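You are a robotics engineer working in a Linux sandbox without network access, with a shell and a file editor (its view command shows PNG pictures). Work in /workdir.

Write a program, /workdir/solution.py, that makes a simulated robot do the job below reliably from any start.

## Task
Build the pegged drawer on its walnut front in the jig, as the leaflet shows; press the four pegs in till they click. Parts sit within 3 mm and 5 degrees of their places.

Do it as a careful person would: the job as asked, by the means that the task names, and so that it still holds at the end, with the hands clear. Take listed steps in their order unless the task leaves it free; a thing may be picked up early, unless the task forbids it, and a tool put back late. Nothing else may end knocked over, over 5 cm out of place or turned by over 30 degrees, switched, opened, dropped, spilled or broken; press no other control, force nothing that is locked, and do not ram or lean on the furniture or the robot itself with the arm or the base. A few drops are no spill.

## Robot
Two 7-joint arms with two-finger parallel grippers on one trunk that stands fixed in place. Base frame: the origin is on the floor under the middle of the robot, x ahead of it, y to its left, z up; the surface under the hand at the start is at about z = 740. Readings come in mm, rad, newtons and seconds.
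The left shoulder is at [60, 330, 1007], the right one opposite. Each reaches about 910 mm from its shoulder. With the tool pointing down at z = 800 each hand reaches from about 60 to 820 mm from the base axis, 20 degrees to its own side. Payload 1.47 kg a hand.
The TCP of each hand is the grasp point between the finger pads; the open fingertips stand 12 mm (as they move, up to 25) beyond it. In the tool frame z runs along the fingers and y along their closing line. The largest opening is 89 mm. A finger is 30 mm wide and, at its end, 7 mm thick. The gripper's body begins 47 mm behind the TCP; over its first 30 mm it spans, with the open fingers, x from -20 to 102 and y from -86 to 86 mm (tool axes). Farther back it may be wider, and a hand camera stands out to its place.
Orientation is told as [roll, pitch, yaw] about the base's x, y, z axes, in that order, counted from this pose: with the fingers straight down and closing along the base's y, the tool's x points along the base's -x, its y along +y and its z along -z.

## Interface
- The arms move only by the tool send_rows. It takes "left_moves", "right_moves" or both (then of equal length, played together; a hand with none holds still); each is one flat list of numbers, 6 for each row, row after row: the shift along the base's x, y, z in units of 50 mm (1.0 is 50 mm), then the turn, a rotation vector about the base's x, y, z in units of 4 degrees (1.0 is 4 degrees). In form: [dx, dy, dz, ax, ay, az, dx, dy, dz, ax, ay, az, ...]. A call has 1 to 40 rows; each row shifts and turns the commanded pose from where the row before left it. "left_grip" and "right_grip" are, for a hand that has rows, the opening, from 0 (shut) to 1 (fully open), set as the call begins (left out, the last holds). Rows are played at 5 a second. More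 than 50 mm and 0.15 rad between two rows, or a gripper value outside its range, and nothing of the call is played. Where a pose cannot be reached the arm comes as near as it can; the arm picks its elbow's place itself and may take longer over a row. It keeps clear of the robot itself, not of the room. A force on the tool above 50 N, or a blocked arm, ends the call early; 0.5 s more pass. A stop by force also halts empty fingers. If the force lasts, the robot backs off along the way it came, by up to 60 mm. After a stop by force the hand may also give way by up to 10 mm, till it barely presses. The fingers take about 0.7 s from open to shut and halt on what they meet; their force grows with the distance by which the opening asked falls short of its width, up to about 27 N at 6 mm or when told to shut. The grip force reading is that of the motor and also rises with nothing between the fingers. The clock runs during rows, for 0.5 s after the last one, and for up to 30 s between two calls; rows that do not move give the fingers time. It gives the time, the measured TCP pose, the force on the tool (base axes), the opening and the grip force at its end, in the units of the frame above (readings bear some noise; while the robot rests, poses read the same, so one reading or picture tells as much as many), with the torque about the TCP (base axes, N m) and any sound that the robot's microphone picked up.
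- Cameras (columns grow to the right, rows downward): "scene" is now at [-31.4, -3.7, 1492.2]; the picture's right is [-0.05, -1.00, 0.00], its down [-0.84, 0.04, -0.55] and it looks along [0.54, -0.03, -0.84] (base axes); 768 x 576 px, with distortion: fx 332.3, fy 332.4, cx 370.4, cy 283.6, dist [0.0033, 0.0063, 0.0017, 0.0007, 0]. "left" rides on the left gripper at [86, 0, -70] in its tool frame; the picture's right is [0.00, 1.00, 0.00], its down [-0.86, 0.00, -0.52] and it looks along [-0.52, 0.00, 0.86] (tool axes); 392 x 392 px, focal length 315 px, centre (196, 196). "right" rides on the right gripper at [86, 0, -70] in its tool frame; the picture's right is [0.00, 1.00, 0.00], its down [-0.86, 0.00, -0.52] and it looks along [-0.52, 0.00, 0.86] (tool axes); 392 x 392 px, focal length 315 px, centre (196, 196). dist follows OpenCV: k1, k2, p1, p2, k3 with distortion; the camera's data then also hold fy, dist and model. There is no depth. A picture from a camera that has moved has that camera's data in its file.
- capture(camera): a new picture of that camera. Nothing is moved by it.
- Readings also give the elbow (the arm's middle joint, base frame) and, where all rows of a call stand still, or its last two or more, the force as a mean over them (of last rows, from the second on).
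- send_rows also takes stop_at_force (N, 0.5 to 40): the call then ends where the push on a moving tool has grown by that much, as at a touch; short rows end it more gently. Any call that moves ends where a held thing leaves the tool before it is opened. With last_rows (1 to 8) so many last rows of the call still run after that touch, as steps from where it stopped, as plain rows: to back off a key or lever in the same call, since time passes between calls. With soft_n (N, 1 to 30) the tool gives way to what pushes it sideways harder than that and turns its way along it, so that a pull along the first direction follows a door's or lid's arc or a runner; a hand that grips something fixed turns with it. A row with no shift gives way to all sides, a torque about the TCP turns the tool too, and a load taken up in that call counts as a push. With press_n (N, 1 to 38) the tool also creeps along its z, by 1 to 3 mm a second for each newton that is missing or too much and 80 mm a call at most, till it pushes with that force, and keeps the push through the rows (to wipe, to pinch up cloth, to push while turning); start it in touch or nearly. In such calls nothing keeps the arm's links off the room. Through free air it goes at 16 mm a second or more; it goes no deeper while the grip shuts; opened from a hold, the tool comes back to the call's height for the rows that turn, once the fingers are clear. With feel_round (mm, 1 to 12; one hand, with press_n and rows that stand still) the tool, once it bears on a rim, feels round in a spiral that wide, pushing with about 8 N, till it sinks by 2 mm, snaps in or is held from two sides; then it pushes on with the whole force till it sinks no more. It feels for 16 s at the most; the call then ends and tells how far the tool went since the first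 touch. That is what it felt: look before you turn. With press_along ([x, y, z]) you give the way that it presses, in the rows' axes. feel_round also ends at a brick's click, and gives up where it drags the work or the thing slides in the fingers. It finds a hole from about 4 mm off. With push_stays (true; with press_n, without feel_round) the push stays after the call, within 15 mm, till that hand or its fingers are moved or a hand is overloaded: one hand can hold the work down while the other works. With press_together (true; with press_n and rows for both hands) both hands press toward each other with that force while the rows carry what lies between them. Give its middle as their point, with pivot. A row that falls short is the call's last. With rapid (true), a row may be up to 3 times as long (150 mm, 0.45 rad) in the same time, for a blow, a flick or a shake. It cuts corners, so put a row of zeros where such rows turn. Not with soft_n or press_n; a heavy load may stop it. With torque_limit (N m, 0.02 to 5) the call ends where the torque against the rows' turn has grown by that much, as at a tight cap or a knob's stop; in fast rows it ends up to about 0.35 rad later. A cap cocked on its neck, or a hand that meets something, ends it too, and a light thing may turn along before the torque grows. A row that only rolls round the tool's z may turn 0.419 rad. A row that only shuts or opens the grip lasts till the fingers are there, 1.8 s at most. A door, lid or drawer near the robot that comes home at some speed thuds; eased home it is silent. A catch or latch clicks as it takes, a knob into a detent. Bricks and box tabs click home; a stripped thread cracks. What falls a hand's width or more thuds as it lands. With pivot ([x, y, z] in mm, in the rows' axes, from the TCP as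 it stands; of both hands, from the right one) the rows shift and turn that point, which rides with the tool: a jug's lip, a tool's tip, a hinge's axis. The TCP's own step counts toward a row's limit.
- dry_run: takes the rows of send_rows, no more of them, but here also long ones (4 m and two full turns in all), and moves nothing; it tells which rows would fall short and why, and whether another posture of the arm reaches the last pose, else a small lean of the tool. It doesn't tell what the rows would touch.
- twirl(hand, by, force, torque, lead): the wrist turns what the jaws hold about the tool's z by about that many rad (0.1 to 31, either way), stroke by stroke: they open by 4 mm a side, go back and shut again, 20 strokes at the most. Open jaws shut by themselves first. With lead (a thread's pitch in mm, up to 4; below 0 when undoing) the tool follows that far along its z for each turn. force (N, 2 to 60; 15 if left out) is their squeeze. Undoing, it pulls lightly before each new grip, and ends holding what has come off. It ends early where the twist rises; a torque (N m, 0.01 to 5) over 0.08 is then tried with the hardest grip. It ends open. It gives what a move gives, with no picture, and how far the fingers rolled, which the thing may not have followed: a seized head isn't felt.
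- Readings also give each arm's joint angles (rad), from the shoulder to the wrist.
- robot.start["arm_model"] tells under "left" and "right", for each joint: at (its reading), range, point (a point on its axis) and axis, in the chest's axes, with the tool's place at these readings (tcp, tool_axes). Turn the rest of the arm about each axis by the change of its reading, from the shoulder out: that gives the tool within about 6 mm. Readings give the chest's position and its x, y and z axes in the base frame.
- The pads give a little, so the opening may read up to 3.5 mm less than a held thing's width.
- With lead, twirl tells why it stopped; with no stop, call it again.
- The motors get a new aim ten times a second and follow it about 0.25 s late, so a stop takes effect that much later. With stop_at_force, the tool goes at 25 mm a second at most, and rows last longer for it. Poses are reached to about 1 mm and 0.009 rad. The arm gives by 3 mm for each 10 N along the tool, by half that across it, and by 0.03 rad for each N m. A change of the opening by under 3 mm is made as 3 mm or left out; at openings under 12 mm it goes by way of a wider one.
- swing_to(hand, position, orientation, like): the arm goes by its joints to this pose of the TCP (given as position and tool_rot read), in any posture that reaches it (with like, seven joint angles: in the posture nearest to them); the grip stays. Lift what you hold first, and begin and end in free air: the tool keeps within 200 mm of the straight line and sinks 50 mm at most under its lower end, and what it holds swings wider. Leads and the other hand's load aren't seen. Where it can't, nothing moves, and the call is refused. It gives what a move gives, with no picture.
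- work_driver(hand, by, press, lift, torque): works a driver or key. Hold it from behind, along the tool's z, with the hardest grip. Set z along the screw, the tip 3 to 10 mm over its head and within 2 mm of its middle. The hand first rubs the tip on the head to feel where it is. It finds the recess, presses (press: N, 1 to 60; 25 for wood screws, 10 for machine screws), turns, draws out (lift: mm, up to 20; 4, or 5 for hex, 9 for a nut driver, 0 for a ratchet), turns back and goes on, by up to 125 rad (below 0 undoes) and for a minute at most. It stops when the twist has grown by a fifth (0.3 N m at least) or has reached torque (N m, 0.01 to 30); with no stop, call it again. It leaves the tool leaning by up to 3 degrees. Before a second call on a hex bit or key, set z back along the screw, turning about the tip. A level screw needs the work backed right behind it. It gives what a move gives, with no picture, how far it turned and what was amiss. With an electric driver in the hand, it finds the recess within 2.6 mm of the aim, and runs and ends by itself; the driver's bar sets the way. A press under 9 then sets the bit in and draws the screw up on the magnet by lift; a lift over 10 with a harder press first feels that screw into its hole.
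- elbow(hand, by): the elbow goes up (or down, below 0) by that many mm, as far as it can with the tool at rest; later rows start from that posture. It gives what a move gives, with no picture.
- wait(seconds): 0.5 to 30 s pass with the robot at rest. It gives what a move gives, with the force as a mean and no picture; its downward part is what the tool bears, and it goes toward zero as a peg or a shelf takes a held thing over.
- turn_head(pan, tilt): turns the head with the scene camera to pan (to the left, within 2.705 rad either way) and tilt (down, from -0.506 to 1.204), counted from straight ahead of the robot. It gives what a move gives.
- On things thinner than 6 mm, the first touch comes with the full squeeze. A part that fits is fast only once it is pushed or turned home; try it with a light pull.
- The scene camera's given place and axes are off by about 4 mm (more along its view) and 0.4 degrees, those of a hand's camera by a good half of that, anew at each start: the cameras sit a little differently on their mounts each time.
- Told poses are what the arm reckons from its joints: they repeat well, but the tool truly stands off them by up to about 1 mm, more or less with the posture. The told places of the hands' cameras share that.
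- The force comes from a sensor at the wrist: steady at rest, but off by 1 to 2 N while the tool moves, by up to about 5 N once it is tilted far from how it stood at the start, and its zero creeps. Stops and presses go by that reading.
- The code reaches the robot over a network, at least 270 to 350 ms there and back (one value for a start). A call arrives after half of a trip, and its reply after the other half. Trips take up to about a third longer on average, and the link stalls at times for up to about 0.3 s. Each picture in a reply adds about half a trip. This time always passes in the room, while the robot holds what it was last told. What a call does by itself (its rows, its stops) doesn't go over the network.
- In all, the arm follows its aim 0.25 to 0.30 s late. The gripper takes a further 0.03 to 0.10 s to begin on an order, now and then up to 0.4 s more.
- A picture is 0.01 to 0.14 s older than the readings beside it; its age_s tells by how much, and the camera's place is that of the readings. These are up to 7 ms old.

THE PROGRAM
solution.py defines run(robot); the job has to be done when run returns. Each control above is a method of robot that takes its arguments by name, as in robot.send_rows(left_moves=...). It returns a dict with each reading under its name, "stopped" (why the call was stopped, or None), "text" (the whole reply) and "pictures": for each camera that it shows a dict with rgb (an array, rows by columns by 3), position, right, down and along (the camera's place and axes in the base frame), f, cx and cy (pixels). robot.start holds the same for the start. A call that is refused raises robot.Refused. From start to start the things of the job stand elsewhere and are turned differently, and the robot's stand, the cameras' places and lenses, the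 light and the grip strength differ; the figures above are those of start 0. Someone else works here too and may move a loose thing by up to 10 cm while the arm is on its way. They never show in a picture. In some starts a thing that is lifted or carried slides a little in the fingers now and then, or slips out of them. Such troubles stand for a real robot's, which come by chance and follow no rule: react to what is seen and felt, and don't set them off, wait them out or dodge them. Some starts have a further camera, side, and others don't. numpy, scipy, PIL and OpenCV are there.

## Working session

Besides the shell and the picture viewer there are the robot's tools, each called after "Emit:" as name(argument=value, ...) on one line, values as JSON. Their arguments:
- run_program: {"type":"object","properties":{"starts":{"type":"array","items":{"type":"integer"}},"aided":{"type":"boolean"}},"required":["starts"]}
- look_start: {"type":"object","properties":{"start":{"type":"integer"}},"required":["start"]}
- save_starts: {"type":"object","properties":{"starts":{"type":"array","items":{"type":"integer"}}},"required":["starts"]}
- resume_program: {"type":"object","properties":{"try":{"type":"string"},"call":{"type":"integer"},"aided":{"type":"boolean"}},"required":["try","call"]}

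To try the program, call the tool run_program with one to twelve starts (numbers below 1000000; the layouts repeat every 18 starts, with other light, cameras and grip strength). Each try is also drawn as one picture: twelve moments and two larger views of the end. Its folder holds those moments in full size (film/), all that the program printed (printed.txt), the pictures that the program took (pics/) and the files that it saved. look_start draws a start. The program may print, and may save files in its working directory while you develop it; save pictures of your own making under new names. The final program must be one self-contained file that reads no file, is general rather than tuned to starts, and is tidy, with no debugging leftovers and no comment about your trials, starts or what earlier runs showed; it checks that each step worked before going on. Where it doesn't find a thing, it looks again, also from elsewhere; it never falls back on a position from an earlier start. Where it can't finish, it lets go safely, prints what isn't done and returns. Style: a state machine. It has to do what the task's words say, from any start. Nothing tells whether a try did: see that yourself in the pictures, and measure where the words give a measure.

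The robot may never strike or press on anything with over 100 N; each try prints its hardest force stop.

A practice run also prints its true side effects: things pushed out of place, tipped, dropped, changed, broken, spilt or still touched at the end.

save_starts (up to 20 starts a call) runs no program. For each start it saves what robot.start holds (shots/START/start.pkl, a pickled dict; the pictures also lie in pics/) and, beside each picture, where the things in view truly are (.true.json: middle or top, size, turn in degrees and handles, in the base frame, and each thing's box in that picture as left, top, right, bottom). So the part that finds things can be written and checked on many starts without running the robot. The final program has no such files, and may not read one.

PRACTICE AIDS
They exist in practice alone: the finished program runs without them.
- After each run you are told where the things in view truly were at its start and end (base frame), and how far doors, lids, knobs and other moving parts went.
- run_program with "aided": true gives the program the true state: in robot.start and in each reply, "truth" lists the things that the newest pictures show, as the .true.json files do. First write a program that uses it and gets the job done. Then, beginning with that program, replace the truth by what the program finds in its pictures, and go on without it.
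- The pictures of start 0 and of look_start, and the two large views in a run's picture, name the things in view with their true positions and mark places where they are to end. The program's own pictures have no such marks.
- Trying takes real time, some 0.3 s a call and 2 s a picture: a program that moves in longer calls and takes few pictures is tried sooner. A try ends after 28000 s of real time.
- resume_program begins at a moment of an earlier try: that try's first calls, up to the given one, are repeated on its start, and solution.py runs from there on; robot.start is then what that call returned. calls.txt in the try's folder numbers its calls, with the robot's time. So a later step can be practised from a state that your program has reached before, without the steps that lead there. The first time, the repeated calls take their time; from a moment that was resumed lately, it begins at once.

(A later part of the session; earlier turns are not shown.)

```bash
cd /workdir && cat src/d_arm.py
```

```text
# ---------------------------------------------------------------- the arms

DOWN = np.diag([-1.0, 1.0, -1.0])
OPEN = 89.0
BEND, SIDEWAYS_GIVE = 0.18, 0.6     # about how far the fingertips go sideways for each newton along and across the tool


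class Dropped(Trouble):
    """The held part has left the fingers."""


def tool_at(point, yaw, tilt=(0, 0, 0)):
    """The tool pointing down with that yaw, then tilted by a rotation vector."""
    return Pose(point, turn(tilt) @ turn(yaw * Z) @ DOWN)


def tilt_and_yaw(pose):
    tilt = turn_between(-Z, pose.R[:, 2])
    return tilt, heading(turn(-tilt) @ -pose.R[:, 0])


def eased(length):
    """Shares of a move that starts and ends gently, with no step longer than 1 / length."""
    count = int(np.ceil(max(1.0, 1.57 * length if length > 1 else 1.0)))
    return (1 - np.cos(np.pi * np.arange(1, count + 1) / count)) / 2


@functools.lru_cache
def gripper_points(width):
    """Points that cover the gripper in the tool frame: close together on the fingers, a little outside the rest."""
    boxes = np.reshape(gripper_boxes(width), (-1, 3, 2)).transpose(0, 2, 1)
    return np.vstack([lattice(low, high, 8) if low[2] > -30 else lattice(low - 4, high + 4, 15) for low, high in boxes])


def clearance(points, bodies, radius=0.0):
    """The least distance from the points, or from balls about them, to the bodies."""
    return min((body.distance(points) - radius).min() for body in bodies)


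class Chain:
    """The kinematics of an arm."""

    def __init__(self, model, chest):
        self.rest = np.array(model['at'])
        self.limits = np.array(model['range'])
        self.limits[5, 0] = 0.07    # the wrist stays bent the same way
        self.points = chest(model['point'])
        self.axes = unit(np.array(model['axis']) @ chest.R.T)
        self.tool = chest @ Pose(model['tcp'], Rotation.from_matrix(np.array(model['tool_axes']).T).as_matrix())
        self.shoulder = self.points[0]
        self.length = norm(self.points[3] - self.shoulder) + norm(self.points[5] - self.points[3])

    def forward(self, joints):
        """The tool's pose and the joints' points and axes."""
        turns = Rotation.from_rotvec(self.axes * (joints - self.rest)[:, None]).as_matrix()
        R, p = np.eye(3), np.zeros(3)
        points, axes = np.empty((7, 3)), np.empty((7, 3))
        for i in range(7):
            points[i], axes[i] = R @ self.points[i] + p, R @ self.axes[i]
            R = R @ turns[i]
            p = points[i] - R @ self.points[i]
        return Pose(p, R) @ self.tool, points, axes

    def spare(self, goal):
        """Roughly how much farther the arm could stretch at this pose."""
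        along = goal.R[:, 2]
        way = goal.p - 247 * along - self.shoulder
        return self.length - np.hypot(way @ along, norm(np.cross(way, along)) - 76)

    def leeway(self, joints):
        return np.minimum(joints - self.limits[:, 0], self.limits[:, 1] - joints)

    def solve(self, goal, joints=None):
        """Joint angles for the pose, near the given ones or else with the elbow up; None if out of reach."""
        fresh = joints is None
        leeway = 0.08 if fresh else np.minimum(0.08, self.leeway(joints) - 0.02)
        if self.spare(goal) < (8 if fresh else 0):
            return None
        if fresh:
            azimuth = np.radians(heading(goal.p - 247 * goal.R[:, 2] - self.shoulder))
            joints = np.array([azimuth * self.axes[0, 2], 0, 0, 1.5, 0, 1.4, 0])
            here = self.forward(joints)[0]
            joints[6] = np.radians(wrap(tilt_and_yaw(goal)[1] - tilt_and_yaw(here)[1])) * self.axes[6] @ -self.tool.R[:, 2]
        ease = np.array([1, 1, 0.15, 1, 1, 1, 1])
        for _ in range(25):
            pose, points, axes = self.forward(joints)
            shift, rotation = pose.way_to(goal)
            miss = np.concatenate([shift, 200 * np.radians(rotation)])
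            if norm(miss) < 1:
                break
            slope = np.vstack([np.cross(axes, pose.p - points).T, 200 * axes.T])
            change = ease * (slope.T @ np.linalg.solve(slope * ease @ slope.T + 100 * np.eye(6), miss))
            joints = joints + change / max(1, abs(change).max() / 0.5)
        else:
            return None
        if fresh:
            joints[6] = np.radians(wrap(np.degrees(joints[6])))
        return joints if (self.leeway(joints) > leeway).all() else None

    def strain(self, pose):
        """A cost for a pose that bends the arm to near its limits."""
        joints = self.solve(pose)
        if joints is None:
            return np.inf
        return 25 / self.spare(pose) + 3 * (abs(joints) - (9, 9, 0.5, 2.5, 1.2, 2.4, 2.5)).clip(0).sum() + 3 * max(0, 0.5 - joints[5])

    def links(self, joints):
        """The centres and radii of balls that cover the arm from the elbow to the gripper."""
        pose, points, _ = self.forward(joints)
        centres = np.vstack([np.linspace(points[3], points[5], 8), pose(np.outer((-180, -225, -270), Z))])
        return centres, np.array([60] * 8 + [48] * 3)


class Arm:
    """One arm with its gripper, its camera and the part that it holds."""

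    def __init__(self, cell, name):
        self.cell, self.name = cell, name
        start = cell.reading
        self.chain = Chain(start['arm_model'][name], Pose(start['chest position'], np.array(start['chest axes']).T))
        self.way = 1 if name == 'left' else -1
        self.home = tool_at(self.chain.shoulder + (90, 380 * self.way, 100), -100 * self.way)
        self.aim = self.pose()
        self.mount = Pose()
        self.view = View(start['pictures'][name])
        self.camera = self.aim.inverse() @ self.view.pose
        self.load = self.grasp = self.load_width = None
        self.yielding = False
        self.parked = self.bodies(self.home)[-5:]   # the upper arm, which stays near the table

    def read(self, key):
        return self.cell.reading[f'{self.name}_{key}']

    def pose(self):
        return Pose(self.read('position'), Rotation.from_euler('xyz', self.read('tool_rot')).as_matrix() @ DOWN)

    def joints(self):
        return np.array(self.read('joint angles'))

    def other(self):
        return self.cell.arms[self.cell.arms[0] is self]

    def hull(self, pose=None, width=None):
        """The gripper as bodies, the camera's housing last."""
        pose = pose or self.pose()
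        return [Body(self.name, Block(box), pose) for box in gripper_boxes(self.read('width') if width is None else width)]

    def bodies(self, pose=None, width=None):
        """The gripper and the arm as bodies, as they stand or as they would stand at a pose."""
        joints = self.joints() if pose is None else self.chain.solve(pose)
        centres, radii = self.chain.links(joints)
        upper = np.linspace(self.chain.shoulder, centres[0], 5)
        balls = zip([*centres, *upper], [*radii, *[75] * 5])
        return self.hull(pose, width) + [Body(self.name, Block(np.tile((-0.85 * r, 0.85 * r), 3)), Pose(c)) for c, r in balls]

    def obstacles(self):
        """All that this arm must not touch: the things on the table and the other arm."""
        return [body for body in self.cell.bodies() if body is not self.load] + self.cell.haze + self.other().bodies()

    def room(self, pose, width, obstacles, joints=None):
        """The clearance of the gripper and arm at a pose; negative if it is out of reach."""
        room = clearance(pose(gripper_points(width)), obstacles)
        joints = self.chain.solve(pose, joints) if room > -1 else None
        if joints is None:
            return -100.0
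        centres, radii = self.chain.links(joints)
        return min(room, clearance(centres, obstacles, radii) + 10)

    def rows(self, poses):
        """The rows that lead along the poses, rounded as the robot rounds them, and the pose at their end."""
        aim, rows = self.aim, []
        for pose in poses:
            shift, rotation = aim.way_to(pose)
            shift, rotation = np.round(shift, 1), np.degrees(np.round(np.radians(rotation), 3))
            rows += [float(value) for value in (*shift / 50, *rotation / 4)]
            aim = aim.turned(rotation) + shift
        return {f'{self.name}_moves': rows}, aim

    def send(self, poses, width=None, **options):
        """Play the poses as rows; tells whether the call was stopped."""
        if width is not None:
            options[f'{self.name}_grip'] = float(np.clip(width / OPEN, 0, 1))
        for first in range(0, len(poses), 40):
            rows, end = self.rows(poses[first:first + 40])
            self.cell.reading = self.cell.robot.send_rows(**rows, **options)
            stopped = self.cell.reading['stopped']
            self.aim = self.pose() if stopped else end
            if stopped:
                break
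        note('send', self, stopped)
        if self.load is not None:
            self.load.pose = self.pose() @ self.grasp
            if self.read('width') < self.load_width - 2.5 or 'left the tool' in (stopped or ''):
                part, self.load = self.load, None
                raise Dropped(f'the {part.name} slipped out of the fingers')
        return bool(stopped)

    def carrying(self, pose):
        """The tool pose that gives the load this pose."""
        return pose @ self.grasp.inverse()

    def open(self, width):
        self.load = None
        self.send([self.aim] * 2, width)

    def shut(self):
        """Shut the fingers and tell the opening at which they halt."""
        self.send([self.aim] * 3, 0)
        self.load_width = self.read('width')
        return self.load_width

    def hold(self, part):
        self.load, self.grasp = part, self.pose().inverse() @ part.pose

    def straight(self, goal, step):
        shift, rotation = self.aim.way_to(goal)
        return [self.aim.blend(goal, share) for share in eased(max(norm(shift) / step, norm(rotation) / min(step / 2, 7)))]

    def arrive(self, goal):
        """Check that the tool has come to the goal, and make up for a small miss."""
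        if not self.pose().near(goal, 2, 0.8):
            self.aim = self.pose()
            if not self.aim.near(goal, 15, 6) or self.send(self.straight(goal, 5)) or not self.pose().near(goal, 3, 1.5):
                self.aim = self.pose()
                raise Trouble(f'the {self.name} hand did not reach its place')

    def line(self, goal, step=15, width=None):
        """Go straight to the goal through free air."""
        if self.send(self.straight(goal, step), width):
            raise Trouble(f'the {self.name} hand was stopped on its way')
        self.arrive(goal)

    def settle(self, goal):
        """Come down onto a near goal in free air. The arm ignores tiny steps, so the last ones are large."""
        self.send(self.straight(goal + 5 * Z, 5) + [goal + 5 * Z, goal + 2.5 * Z, goal])
        self.aim = self.aim.blend(self.pose(), 0.35)

    def steps(self, goal, step=2.5):
        """Poses at even steps to the goal."""
        shift, rotation = self.aim.way_to(goal)
        count = max(1, int(max(norm(shift) / step, norm(rotation))))
        return [self.aim.blend(goal, (k + 1) / count) for k in range(count)]

    def feel(self, goal, force, step=2.5):
        """Go straight to the goal at a crawl; tells whether something was touched on the way."""
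        return self.send(self.steps(goal, step), stop_at_force=force)

    def feel_round(self, radius, force):
        """Press down and feel in a spiral for a hole."""
        self.send([self.aim] * 2, press_n=force, press_along=[0, 0, -1], feel_round=radius)
        note('felt', self.cell.reading['stopped'])
        self.aim = self.pose()

    def press(self, contact, forces, goal):
        """Press a point of the tool down toward the goal, with each force in turn, till a snap is heard or it is there.

        Tells whether it snapped. The arm bends outward under the load; each stage steers against that,
        so as not to drag the work along.
        """
        start, unloaded = self.pose()(contact), np.array(self.read('wrist_force'))
        aside, guess = (goal - start) * (1, 1, 0), BEND * level(heading(start - self.chain.shoulder))
        aside *= norm(aside) > 1.5
        bend, steered = guess, np.zeros(3)

        def stage(force):
            nonlocal bend, steered
            self.send([self.aim + share * (aside - bend * force - steered) for share in (0.3, 0.6, 0.85, 1, 1)],
                      press_n=float(force), press_along=[0, 0, -1])
            steered, load = aside - bend * force, self.read('wrist_force') - unloaded
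            drift = (self.pose()(contact) - start - steered - SIDEWAYS_GIVE * load) * (1, 1, 0)
            bend = (drift * load[2] + guess * 25) / (load[2] ** 2 + 25)
            note('press', force, self.pose()(contact) - start, load, bend, self.pose()(contact)[2] - goal[2], self.cell.reading.get('heard'))
            return self.cell.reading.get('heard') is not None

        for force in forces:
            snapped = stage(force)
            if snapped or self.pose()(contact)[2] < goal[2]:
                break
        for force in np.arange(force - 8, 2, -8):
            stage(force)
        stage(2)
        return snapped

    def leg(self, a, b, winding, curved, step):
        """Poses from a to b; winding adds whole turns of yaw, and a curved leg goes round the shoulder."""
        (tilt_a, yaw_a), (tilt_b, yaw_b) = tilt_and_yaw(a), tilt_and_yaw(b)
        yaw = wrap(yaw_b - yaw_a) + 360 * winding
        out_a, out_b = a.p - self.chain.shoulder, b.p - self.chain.shoulder
        swing = wrap(heading(out_b) - heading(out_a)) if curved else 0.0
        out_b = turn(-swing * Z) @ out_b
        length = norm(out_b - out_a) + np.radians(abs(swing)) * max(norm(out_a), norm(out_b))
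        return [tool_at(self.chain.shoulder + turn(share * swing * Z) @ (out_a + share * (out_b - out_a)),
                        yaw_a + share * yaw, tilt_a + share * (tilt_b - tilt_a))
                for share in eased(max(length / step, (abs(yaw) + norm(tilt_b - tilt_a)) / 8))]

    def raised(self, pose, height):
        """The pose lifted to that height and drawn toward the shoulder as far as the reach demands."""
        pose = pose + max(0.0, height - pose.p[2]) * Z
        for _ in range(30):
            if self.chain.spare(pose) < 15:
                pose = pose - 10 * level(heading(pose.p - self.chain.shoulder))
        return pose

    def clear(self, postures, poses, surface, margins):
        """Whether the tool's surface points and the links keep the two margins that each body has."""
        centres, radii = (np.concatenate(part) for part in zip(*map(self.chain.links, postures)))
        trail = np.array([pose(surface) for pose in poses])
        trail = np.concatenate([trail, (trail[1:] + trail[:-1]) / 2])
        middles, size = trail.mean(1), norm(surface - surface.mean(0)).max()
        return all(clearance(centres, [body], radii) >= link_margin
                   and body.distance(trail[body.distance(middles) < size + margin]).min(initial=np.inf) >= margin
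                   for body, (margin, link_margin) in margins.items())

    def passable(self, joints, poses, surface, margins):
        """Whether the arm can follow the poses from that posture on and touches nothing on the way."""
        postures = [joints]
        for pose in poses:
            postures.append(self.chain.solve(pose, postures[-1]))
            if postures[-1] is None or abs(postures[-1] - postures[-2]).max() > 0.6:
                return False
        return self.clear(postures, poses, surface, margins)

    def surface(self, width=None):
        """Points on the gripper and on what it holds, in the tool frame."""
        points = gripper_points(self.read('width') if width is None else width)
        if self.load is None:
            return points
        return np.vstack([points, self.grasp(self.load.shape.skin(12))])

    def way_out(self, pose, joints, surface, margins):
        """The nearest pose beside the given one by way of which the tool gets up into the open."""
        for reach, way in [(0, 0), *itertools.product((25, 50, 90, 140), range(0, 360, 30))]:
            aside = pose + reach * raised_direction(way, 15)
            poses = self.leg(pose, aside, 0, False, 20) + self.leg(aside, self.raised(aside, 1040), 0, False, 30)
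            if self.passable(joints, poses, surface, margins):
                return aside
        return pose

    def detours(self, start, goal, ways_out):
        """Lists of poses to pass between start and goal: none, over the top, out sideways and over, then at random."""
        top = max(start.p[2], goal.p[2])
        heights = [top, top + 40] + [height for height in (980, 1040, 1100, 1170) if height > top + 60]
        yield []
        for height in heights:
            yield [self.raised(start, height), self.raised(goal, height)]
        first, last = ways_out
        for height in heights:
            yield [first, self.raised(first, height), self.raised(last, height), last]
        chance = np.random.default_rng(0)
        for _ in range(30):
            via = start.blend(goal, chance.random()).turned(chance.normal(0, (12, 12, 40))) + chance.normal((0, 0, 60), 70)
            first, last = (chance.choice([pose @ Pose(-reach * Z), pose + reach * Z])
                           for pose, reach in zip((start, goal), chance.uniform(0, 120, 2)))
            yield [first, self.raised(via, TABLE + 100), last]

    def margins(self, ends, surface, share):
        """For each obstacle, the margins of the tool and of the links on a way between two (pose, posture) ends."""
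        margins = {}
        for body in self.obstacles():
            tool, links = zip(*((clearance(pose(surface), [body]), clearance(centres, [body], radii))
                                for pose, joints in ends for centres, radii in [self.chain.links(joints)]))
            margin = min(10 if self.load is None else 18, tool[0] - 1.5, max(tool[1] - 1.5, -3))
            margins[body] = min(margin, share * margin) - 2 * (1 - share), min(0, links[0] - 10, max(links[1] - 10, -20))
        return margins

    def routes(self, start, goal, surface):
        """Paths from start to goal that keep clear of everything, the simplest and the widest first."""
        posture = self.chain.solve(goal)
        ends = (start, self.joints()), (goal, self.joints() if posture is None else posture)
        if clearance(goal(surface), self.other().bodies()) < 10:
            return
        for share in (1, 0.5):
            margins = self.margins(ends, surface, share)
            for vias in self.detours(start, goal, (self.way_out(*end, surface, margins) for end in ends)):
                marks, main = [start, *vias, goal], len(vias) // 2
                for curved, winding in itertools.product((False, True), (0, 1, -1)) if len(vias) != 3 else [(False, 0)]:
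                    poses = [pose for k, (a, b) in enumerate(zip(marks, marks[1:])) if k == main or not a.near(b, 0.1, 0.1)
                             for pose in self.leg(a, b, winding * (k == main), curved and k == main, 40 if self.load is None else 22)]
                    if self.passable(self.joints(), [start] + poses, surface, margins):
                        yield poses

    def glide(self, goal, width=None):
        """Go to the goal by rows, along a clear path that the robot confirms to be in reach."""
        if not self.pose().near(self.aim, 2, 0.8):
            self.aim = self.pose()
        for poses in itertools.islice(self.routes(self.aim, goal, self.surface(width)), 4):
            rows, _ = self.rows(poses[::-(len(poses) // 40 + 1)][::-1])
            if 'fall short' not in self.cell.robot.dry_run(**rows)['text']:
                if self.send(poses, width):
                    raise Trouble(f'the {self.name} hand was stopped on its way')
                return self.arrive(goal)
            note('dry run refused', self.name)
        if self.other().make_way():
            return self.glide(goal, width)
        note('stuck', self, goal)
        raise Trouble(f'the {self.name} hand has no clear way')

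    def aloft(self, pose, joints):
        """A pose above the given one from which the arm can swing over everything on the table, and its posture."""
        (tilt, yaw), obstacles = tilt_and_yaw(pose), self.obstacles()
        for aside, twist in itertools.product((0, 70, 140), (0, 25, -25, 50, -50, 80, -80)):
            above = self.raised(tool_at(pose.p + aside * self.way * Y, yaw + twist, tilt * min(1, 30 / max(norm(tilt), 1))), 1070)
            posture = self.chain.solve(above, joints)
            if posture is not None and abs(posture[6]) < 2.75 and self.room(above, self.read('width'), obstacles, joints) > 16:
                return above, posture
        return pose, joints

    def swing(self, goal, joints):
        """Go by the joints to a pose and posture, if need be with the arm drawn in half way; tells whether a way was clear."""
        start = self.joints()
        for fold in (0, 0.3, 0.6):
            half = (start + joints) / 2 + fold * np.array([0, -1, 0, 0.5, 0, 0.5, 0])
            postures = np.vstack([np.linspace(start, half, 15), np.linspace(half, joints, 15)])
            if self.clear(postures, [self.chain.forward(q)[0] for q in postures], self.surface(), dict.fromkeys(self.obstacles(), (15, 0))):
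                return (not fold and self.swing_to(goal, joints)
                        or self.swing_to(self.chain.forward(half)[0], half) and self.swing_to(goal, joints))
        return False

    def swing_to(self, goal, joints):
        """Tells whether the robot made the swing; it refuses wide ones."""
        try:
            self.cell.reading = self.cell.robot.swing_to(
                hand=self.name, position=goal.p.tolist(), like=joints.tolist(),
                orientation=Rotation.from_matrix(goal.R @ DOWN).as_euler('xyz').tolist())
        except self.cell.robot.Refused:
            note('refused', self.name, goal)
            return False
        self.aim = self.pose()
        note('swing', self, self.cell.reading['stopped'])
        return True

    def travel(self, goal, width=None):
        """Go to the goal by a clear way. Rows let the elbow sag, so an empty hand swings over long distances."""
        joints = self.chain.solve(goal)
        if joints is None:
            raise Trouble(f'the place is out of the {self.name} hand\'s reach')
        far = (abs(joints - self.joints()) > (0.45, 9, 0.45, 9, 1.2, 9, 2.2)).any() and not self.pose().near(goal, 100, 45)
        if far and self.load is None:
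            if self.pose().p[2] < 1060:
                self.glide(self.aloft(self.pose(), self.joints())[0])
            if not self.swing(*self.aloft(goal, joints)) and self.other().make_way():
                self.swing(*self.aloft(goal, joints))
        if width is not None or not self.pose().near(goal, 2, 1):
            self.glide(goal, width)
        sag = self.chain.forward(joints)[1][3, 2] - self.chain.forward(self.joints())[1][3, 2]
        if sag > 6 and abs(self.joints()[2] - joints[2]) > 0.45:
            self.cell.reading = self.cell.robot.elbow(hand=self.name, by=float(sag))
            note('swing', self, 'elbow %.0f' % sag)
            self.arrive(goal)

    def park(self):
        self.yielding = True
        try:
            self.travel(self.home)
        finally:
            self.yielding = False

    def make_way(self):
        """Park an idle hand for the sake of the other one; tells whether it moved."""
        if self.load or self.yielding or self.pose().near(self.home, 5, 5):
            return False
        note('makes way', self.name)
        self.park()
        return True

    def sight(self, pose, marks, screens):
        """The share of the marks that the camera sees from a tool pose, with the fingers open."""
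        camera = pose @ self.camera
        local = camera.local(marks)
        framed = abs(local[:, :2]).max(1) < 0.56 * local[:, 2]
        return np.sum(in_sight(marks[framed], camera.p, screens + self.hull(pose, OPEN)[:-2])) / len(marks)

    def viewpoint(self, target, distance, cost, avoid=(), marks=None):
        """The tool pose of least cost(pose, direction to the camera) from which the camera sees the marks about a target.

        It keeps clear of the bodies in avoid too.
        """
        obstacles = self.obstacles() + list(avoid)
        marks = np.array([target] if marks is None else marks)
        screens = [body for body in obstacles if body.distance(target) > -1 and body.name != 'path']
        tilts = [np.zeros(3)] + [size * level(way) for size in (15, 30, 45, 60, 72) for way in range(0, 360, 30)]
        options = []
        for tilt, yaw, farther in itertools.product(tilts, range(0, 360, 20), (1, 1.2, 1.5, 1.9)):
            pose = tool_at((0, 0, 0), yaw, tilt)
            pose = pose + (target - (pose @ self.camera)(np.array((0, -0.1, 1)) * distance * farther))
            if self.chain.spare(pose) > 12:
                options.append((cost(pose, unit(pose(self.camera.p) - target)) + norm(tilt) / 45 + 4 * (farther - 1), pose))
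        best, least = None, np.inf
        for price, pose in sorted(options, key=lambda option: option[0])[:1500]:
            if price < least:
                price += self.chain.strain(pose)
            if price < least:
                share = self.sight(pose, marks, screens)
                price += 4 * (1 - share)
                if share >= 0.4 and price < least and self.room(pose, OPEN, obstacles) > 20:
                    best, least = pose, price
        if best is None:
            raise Trouble(f'the {self.name} hand cannot get a view')
        return best

    def look(self):
        picture = self.cell.robot.capture(camera=self.name)['pictures'][self.name]
        note('picture', self.name, picture, self.cell)
        last, self.view = self.view, View(picture, self.mount, self.hull()[:-1] + self.other().bodies())
        if last and last.told.near(self.view.told, 70, 8):
            self.view.place(self.view.told, last.slack)
        return self.view
```

```bash
cd /workdir && cat src/e_cell.py
```

```text
# ---------------------------------------------------------------- what is on the table

# How far a body may be off along and about its axes, by how it is supported.
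FIXED = np.array([0.01, 0.01, 0.01, 0.001, 0.001, 0.001])
LYING = np.array([3, 3, 0.7, 0.2, 0.2, 2])
STANDING = np.array([1, 1, 0.5, 1, 0.6, 0.7])
HELD = np.array([3, 1, 3, 0.4, 2.5, 0.4])


def from_direction(wanted):
    """A viewpoint cost that prefers the camera in that direction from its target."""
    return lambda pose, direction: angle_between(direction, wanted) / 15


class Cell:
    """The robot and what is known of the things before it. A body whose pose is None has not been found."""

    def __init__(self, robot):
        self.robot, self.reading = robot, robot.start
        self.arms = [Arm(self, 'left'), Arm(self, 'right')]
        self.head_mount = self.extent = None
        self.table = Body('table', Block((-500, 1500, -1200, 1200, -1000, TABLE)), Pose())
        self.columns = [Body('arm base', Block((-85, 85, -85, 85, -270, 0)), Pose(arm.chain.shoulder)) for arm in self.arms]
        self.front = Body('front', FRONT)
        self.sides = {way: Body(f'{name} side', SIDES[way]) for way, name in ((1, 'left'), (-1, 'right'))}
        self.back, self.bottom = Body('back', BACK), Body('bottom', BOTTOM)
        self.pegs = [Body('peg', PEG) for _ in range(4)]
        self.side_stand, self.bottom_stand = Body('side stand', SIDE_STAND), Body('bottom stand', BOTTOM_STAND)
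        self.rack, self.leaflet = Body('rack', RACK), Body('leaflet', LEAFLET)
        self.haze = []      # room that the arms keep out of while a part in it is not yet measured

    def parts(self):
        return [*self.sides.values(), self.back, self.bottom, *self.pegs]

    def jig(self):
        return [Body('jig', shape, self.front.pose @ Pose(-30 * Z)) for shape in (JIG, *JIG_BARS)]

    def bodies(self):
        bodies = [self.table, *self.columns, self.front, self.side_stand, self.bottom_stand, self.rack, self.leaflet, *self.parts()]
        if self.front.pose:
            bodies += self.jig()
        if self.extent is not None:
            bodies.append(Body('rail', RAIL, Pose((self.extent[1, 0], self.extent[:, 1].mean(), TABLE))))
        if self.leaflet.pose:
            bodies.append(Body('prop', LEAFLET_PROP, self.leaflet.pose @ LEAFLET_LEAN.inverse()))
        return [body for body in bodies if body.pose]

    def things(self, but=()):
        """The bodies that stand on the table."""
        return [body for body in self.bodies() if body is not self.table and body not in but]

    def nearest_arms(self, point):
        return sorted(self.arms, key=lambda arm: norm(point - arm.chain.shoulder))

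    def head_view(self, pan=0.0, tilt=0.98):
        """A picture of the head camera, with both arms out of its way."""
        for arm in self.arms:
            arm.park()
        if norm(np.subtract(self.reading['head pan, tilt'], (pan, tilt))) > 0.02:
            self.reading = self.robot.turn_head(pan=pan, tilt=tilt)
        picture = self.robot.capture(camera='scene')['pictures']['scene']
        note('picture', 'scene', picture, self)
        return View(picture, self.head_mount, [body for arm in self.arms for body in arm.bodies()])

    def hand_view(self, target, distance, direction, arm=None, marks=None):
        """A picture of the target from about that direction, by the given or else the nearer hand."""
        for arm in [arm] if arm else self.nearest_arms(target):
            if norm((arm.other().pose().p - target)[:2]) < 350:
                arm.other().park()
            try:
                pose = arm.viewpoint(target, distance, from_direction(direction), marks=marks)
            except Trouble:
                continue
            arm.travel(pose, OPEN)
            return arm.look()
        raise Trouble('neither hand can get a view')

    def look_round(self, target, distance):
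        """Pictures of the target by both hands, each from its own side."""
        views = []
        for arm in self.arms:
            try:
                arm.travel(arm.viewpoint(target, distance, from_direction(raised_direction(130 * arm.way, 45))), OPEN)
                views.append(arm.look())
            except Trouble:
                arm.park()
        return views

    def on_table(self, points, margin=0):
        return ((points[:, :2] > self.extent[0] + margin) & (points[:, :2] < self.extent[1] - margin)).all()

    def refit(self, views, body, slack, yaw_slack=4.0, play=LYING, riders=()):
        """Fit a body that has at most shifted and turned on its support; tells how well the pictures agree."""
        others = self.things()
        step = max(norm(view.pose.p - body.middle()) for view in views) / 250
        yaw_step = np.degrees(step / body.size() * 2.5)
        centre = body.middle()
        search(views, [body, *riders], others, Pose(centre), {0: (slack, step), 1: (slack, step), 5: (yaw_slack, yaw_step)})
        foot = np.append(body.middle()[:2], body.corners()[:, 2].min())
        adjust(views, {body: (Pose(foot, self.front.pose.R), play)}, others, (3, 2, 1.5, 1.5))
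        share, count = agreement(views, body, others)
        note('fitted', self, views)
        note('refit', body.name, body.pose, share, count)
        return share if count >= 15 else 0.0

    def credible(self, views, part, least):
        """Whether the pictures show the part's colour, and that share of its edges, where it is thought to be."""
        others = self.things([part])
        (share, count), (own, other) = agreement(views, part, others), colouring(views, part, others)
        note('credible', part.name, share, count, own, other)
        coloured = own > 0.25 and other < 0.3 if part.shape is PEG else own > 0.3 and other < 0.12
        return count >= 15 and share > least and coloured

    def refit_lying(self, views, part, slack):
        play = LYING * (1, 1, 1, 1, 1, 250 / part.size())
        self.refit(views, part, slack, 140 * slack / part.size(), play)
        search(views, [part], self.things(), part.pose, {part.long_axis(): (part.size() / 3.5, 1)}, np.full(6, 0.0005))
        return self.refit(views, part, 1, 140 / part.size(), play)

    def view_stand(self, stand):
        """A close picture of a fixture, which is fitted again with the parts that stand in it."""
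        height, distance, elevation = {self.side_stand: (112, 270, 55), self.bottom_stand: (115, 320, 45), self.rack: (30, 200, 60)}[stand]
        view = self.hand_view(stand.pose(height * Z), distance, raised_direction(180, elevation))
        before = stand.pose
        riders = [(part, before.inverse() @ part.pose) for part in self.parts()
                  if part.pose and part.upright() and stand.distance(part.pose((0, 0, part.shape.low[2] + 5))) < 0]
        if stand.rest:
            stand.pose = stand.rest
        else:
            share = self.refit([view], stand, 18, play=LYING * (1, 1, 0.1, 0.1, 0.1, 1), riders=[part for part, _ in riders])
            stand.pose, stand.rest = stand.pose if share > 0.45 else before, stand.pose if share > 0.7 else None
        for part, place in riders:
            part.pose = stand.pose @ place
        return view

    def view_rack(self, pegs, slots):
        """Put the pegs, as far as they go, in those of the rack's slots in which a peg is seen."""
        for peg in pegs:
            peg.pose = None
        view = self.view_stand(self.rack)
        poses = [self.rack.pose @ slot for slot in slots]
        for peg, pose in zip(pegs, [pose for pose in poses if colouring([view], Body('peg', PEG, pose), self.things())[0] > 0.4]):
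            peg.pose = pose

    def views_of_table(self, near):
        """A picture of the head camera, then close ones of the whole table, first where the head does not see it."""
        view = self.head_view()
        yield view
        unseen = grid(self.extent[0] + 20, self.extent[1] - 20, 25)
        unseen = unseen[np.all([body.distance(unseen) > 3 for body in self.things()], axis=0)]
        worth = np.where(view.shows(unseen + 5 * Z, self.things()), 0.1, 1) / (150 + norm(unseen - near)) ** 2 + (norm(unseen - near) < 35)
        neighbours = norm(unseen[:, None] - unseen) < 150
        for _ in range(16):
            if not worth.any():
                return
            patch = neighbours[(neighbours @ worth).argmax()] & (worth > 0)
            middle = np.average(unseen[patch], 0, worth[patch])
            try:
                view = self.hand_view(middle, 380, Z, marks=unseen[patch] + 5 * Z)
            except Trouble:
                worth[patch] = 0
                continue
            worth[view.shows(unseen + 5 * Z, self.things()) | (norm(unseen - middle) < 40)] = 0
            yield view

    def strays(self, view, part):
        """What the view shows of the part's colour on the table that no known thing accounts for."""
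        mat = Block((*(self.extent + [[12], [-12]]).T.ravel(), TABLE - 1, TABLE), colour='mat')
        return Strays(view, part.shape.colour, [Body('mat', mat, Pose()), *self.things([part])])

    def fit_loose(self, views, part, lead):
        """Fit a part that is roughly known, whichever way round it lies; tells whether one way round has that lead over the others."""
        others, size, fits = self.things([part]), part.size(), []
        least = 0.55 if part.shape is PEG else 0.62 if len(views) > 1 else 0.8
        for pose, free in itertools.product(flips(part), (False, True)[:len(views)]):
            part.pose = pose
            if free:
                frame, slew = Pose(part.middle(), pose.R), np.where(np.arange(3) == part.long_axis(), 6, 400 / size)
                search(views, [part], others, frame, {axis: (4, 1) for axis in range(3)})
                adjust(views, {part: (frame, np.append((3, 3, 3), slew))}, others, (5, 4, 3, 2, 1.5, 1.5))
            else:
                part.pose = rested(part)
                self.refit_lying(views, part, size / 40 + 4)
            if clearance(part.skin(), others) > (-30 if free else -3.5) and self.credible(views, part, least):
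                fits.append((support(views, part, others) * (0.9 if free else 1), part.pose))
        note('lies', part.name, [round(fit[0]) for fit in fits])
        if not fits:
            return False
        best, part.pose = max(fits, key=lambda fit: fit[0])
        note('fitted', self, views)
        note('lies', part.pose)
        return all(best >= lead * merit or pose.near(part.pose, np.inf, 120) for merit, pose in fits)

    def examine(self, part, strays, point, looks):
        """Look at what may be the part from that many sides, and from more till it is clear how it lies; returns its pose, or None."""
        seen, size, found = [strays], part.size(), None
        for azimuth, elevation, lead in ((180, 90, 1.15), (120, 50, 1.15), (240, 50, 1.1), (0, 60, 1)):
            self.haze = [Body('haze', Block((-size / 2, size / 2) * 2 + (-size, size * 0.75)), Pose(point))]
            part.pose = None
            try:
                view = self.hand_view(point, 170 + 0.6 * size, raised_direction(azimuth, elevation))
            except Trouble:
                continue
            finally:
                self.haze = []
            seen.append(self.strays(view, part))
            if len(seen) == 2 and view.shows(point[None] + 5 * Z, self.things()) and not len(seen[1].toward(point, size + 40)):
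                break
            part.pose = cover(seen, part.shape, point, self.bodies())
            point = part.middle()
            if self.fit_loose([strays.view for strays in seen[1:]], part, lead):
                found = part.pose
                if len(seen) > looks:
                    break
        return found

    def locate(self, part, looks=1):
        """Find a part that lies loose, on the table or on other things."""
        near, part.pose, ruled_out = (part.pose or self.front.pose).p, None, []
        for view in self.views_of_table(near):
            strays = self.strays(view, part)
            for point in strays.blobs(part.shape)[:3]:
                if all(norm(point - other) > part.size() / 3 for other in ruled_out):
                    note('blob', part.name, point)
                    part.pose = self.examine(part, strays, point, looks)
                    if part.pose:
                        return
                    ruled_out.append(point)
        raise Trouble(f'cannot find the {part.name}')

    def survey(self):
        """Find the jig, the stands with their parts, the rack and the leaflet with the head camera."""
        found = {}
        for pan, tilt in ((0, 0.98), (0.4, 1.05), (-0.4, 1.05)):
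            view = self.head_view(pan, tilt)
            self.extent = table_extent(view) if self.extent is None else self.extent
            for name in LOOKS:
                if name not in found:
                    known = [Body(other, shape, pose @ place) for other, pose in found.items() for shape, place, _ in LOOKS[other]]
                    yaws, step = (span(30, 6), 12) if name == 'leaflet' else (span(15, 5), 5)
                    pose, score = spot(view, LOOKS[name], yaws, grid(*self.extent, step), known)
                    note('spot', name, pose, score)
                    if score > 0.6:
                        found[name] = pose
            if len(found) == 5:
                break
        missing = {'jig', 'bottom stand', 'side stand', 'rack'} - set(found)
        if missing:
            raise Trouble(f'cannot find the {" or the ".join(sorted(missing))}')
        self.front.pose = found['jig'] @ Pose(30 * Z)
        self.side_stand.pose, self.bottom_stand.pose, self.rack.pose = found['side stand'], found['bottom stand'], found['rack']
        self.bottom.pose = self.bottom_stand.pose @ BOTTOM_SLOT
        for way, side in self.sides.items():
            side.pose = self.side_stand.pose @ SIDE_SLOTS[way]
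        if 'leaflet' in found:
            self.leaflet.pose = found['leaflet'] @ LEAFLET_LEAN
            self.refit([view], self.leaflet, 70, 10)

    def calibrate(self):
        """Measure the front with each hand from several sides; that also shows how the hands' cameras sit."""
        rough, poses, pictures = self.front.pose, [], []
        for arm in self.arms:
            views, azimuth = [], heading(rough.p - arm.chain.shoulder)
            for yaw, slant in zip(azimuth + arm.way * np.array([50, 140, 220, 300]), (30, 5, 40, 5)):
                def cost(pose, direction):
                    return abs(wrap(tilt_and_yaw(pose)[1] - yaw)) / 20 + abs(angle_between(direction, Z) - slant) / 10
                arm.travel(arm.viewpoint(self.front.pose.p, 250, cost), OPEN)
                views.append(arm.look())
            arm.mount = arm.mount @ calibrate(views, self.front, self.things([self.front]))
            share, _ = agreement(views, self.front, self.things())
            note('calibrated', arm.name, self.front.pose, arm.mount, share)
            if share < 0.65:
                arm.mount, self.front.pose = Pose(), rough
                raise Trouble(f'the {arm.name} camera does not show the front clearly')
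            poses.append(self.front.pose)
            pictures.append(views)
            arm.park()
        middle = poses[0].blend(poses[1], 0.5)
        self.front.pose = placed(middle.p, heading(middle.R[:, 0]))
        for arm, views in zip(self.arms, pictures):
            arm.mount = arm.mount @ adjust(views, {self.front: (self.front.pose, FIXED)}, self.things(), mount_play=MOUNT_PLAY)

    def align_head(self):
        """Find from the measured jig how the head camera sits, and correct what was found with it."""
        self.head_mount = None
        view = self.head_view()
        told, seen = view.pose, [Body('front', FRONT, self.front.pose), *self.jig()]
        search([view], seen, [], self.front.pose, {0: (26, 1.3), 1: (26, 1.3)})
        error = self.front.pose.p - seen[0].pose.p
        view.place(told + error)
        adjust([view], {body: (body.pose, FIXED) for body in [self.front, *self.jig()]}, (), (2, 1.5, 1.5), MOUNT_PLAY)
        self.head_mount = told.inverse() @ view.pose
        note('head', self.head_mount)
        self.extent = table_extent(view)
        for body in (self.side_stand, self.bottom_stand, self.rack, self.leaflet, *self.parts()):
            body.pose = body.pose and body.pose + error
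        if self.leaflet.pose:
            self.refit([view], self.leaflet, 20, 3)

    def measure(self, arm, partners, watcher, focus, slid):
        """Fit the held part and the parts that it is to join, in the pictures of its hand and of the watching one.

        Where the part may have slid in the fingers, or is not seen where it was, it is searched for first.
        """
        part, tool, others, size = arm.load, arm.pose(), self.things(), arm.load.size()
        views = [arm.look()] + ([watcher.look()] if watcher else [])
        for body in partners:
            body.pose = body.rest or body.pose
        freedom = {body: (body.pose, FIXED if body is self.front else STANDING * 0.6) for body in partners}
        grip, closing = tool @ Pose(15 * Z), tool.R[:, 1]
        upright = Pose(grip.p, np.array([unit(np.cross(closing, Z)), closing, unit(Z - closing[2] * closing)]).T)
        far = {0: (size / 2.5, 2), 2: (size / 4, 2), 4: (1200 / size + 9, 180 / size)}
        near = {0: (max(5, size / 20), 1), 2: (size / 11, 1), 4: (600 / size + 3, 100 / size)}
        fine = {0: (2, 0.5), 2: (4, 0.5)}

        def fit(drop, searches):
            part.pose = tool @ arm.grasp - drop * Z
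            for ranges in searches:
                search(views, [part], others, upright, ranges, np.array([0.006, 0, 0.002, 0, 0.003, 0]) * (ranges is near))
                adjust(views, {part: (grip, HELD), **freedom}, others, (3, 2, 1.5, 1.5), focus=focus)
            return support(views, part, others) - abs(drop) / 8, part.pose

        for searches in ([{}], [near, fine], [far, near, fine])[slid:]:
            if near in searches:
                adjust(views, freedom, others, (4, 3, 2))
            drops = (0, 4, 8, 12, -4) if part.shape is PEG and near in searches else (0,)
            _, part.pose = max((fit(drop, searches) for drop in drops), key=lambda result: result[0])
            if len(drops) > 1:
                adjust(views, {part: (grip, HELD), **freedom}, others, (1.5, 1.5), focus=focus)
            note('fitted', self, views)
            note('measure', part.name, part.pose, len(searches), 'in hand moved', (tool @ arm.grasp).inverse() @ part.pose)
            if self.credible(views, part, 0.45 if part.shape is PEG else 0.57):
                return arm.hold(part)
        part.pose = tool @ arm.grasp
        raise Trouble(f'cannot see how the {part.name} sits in the fingers')
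```

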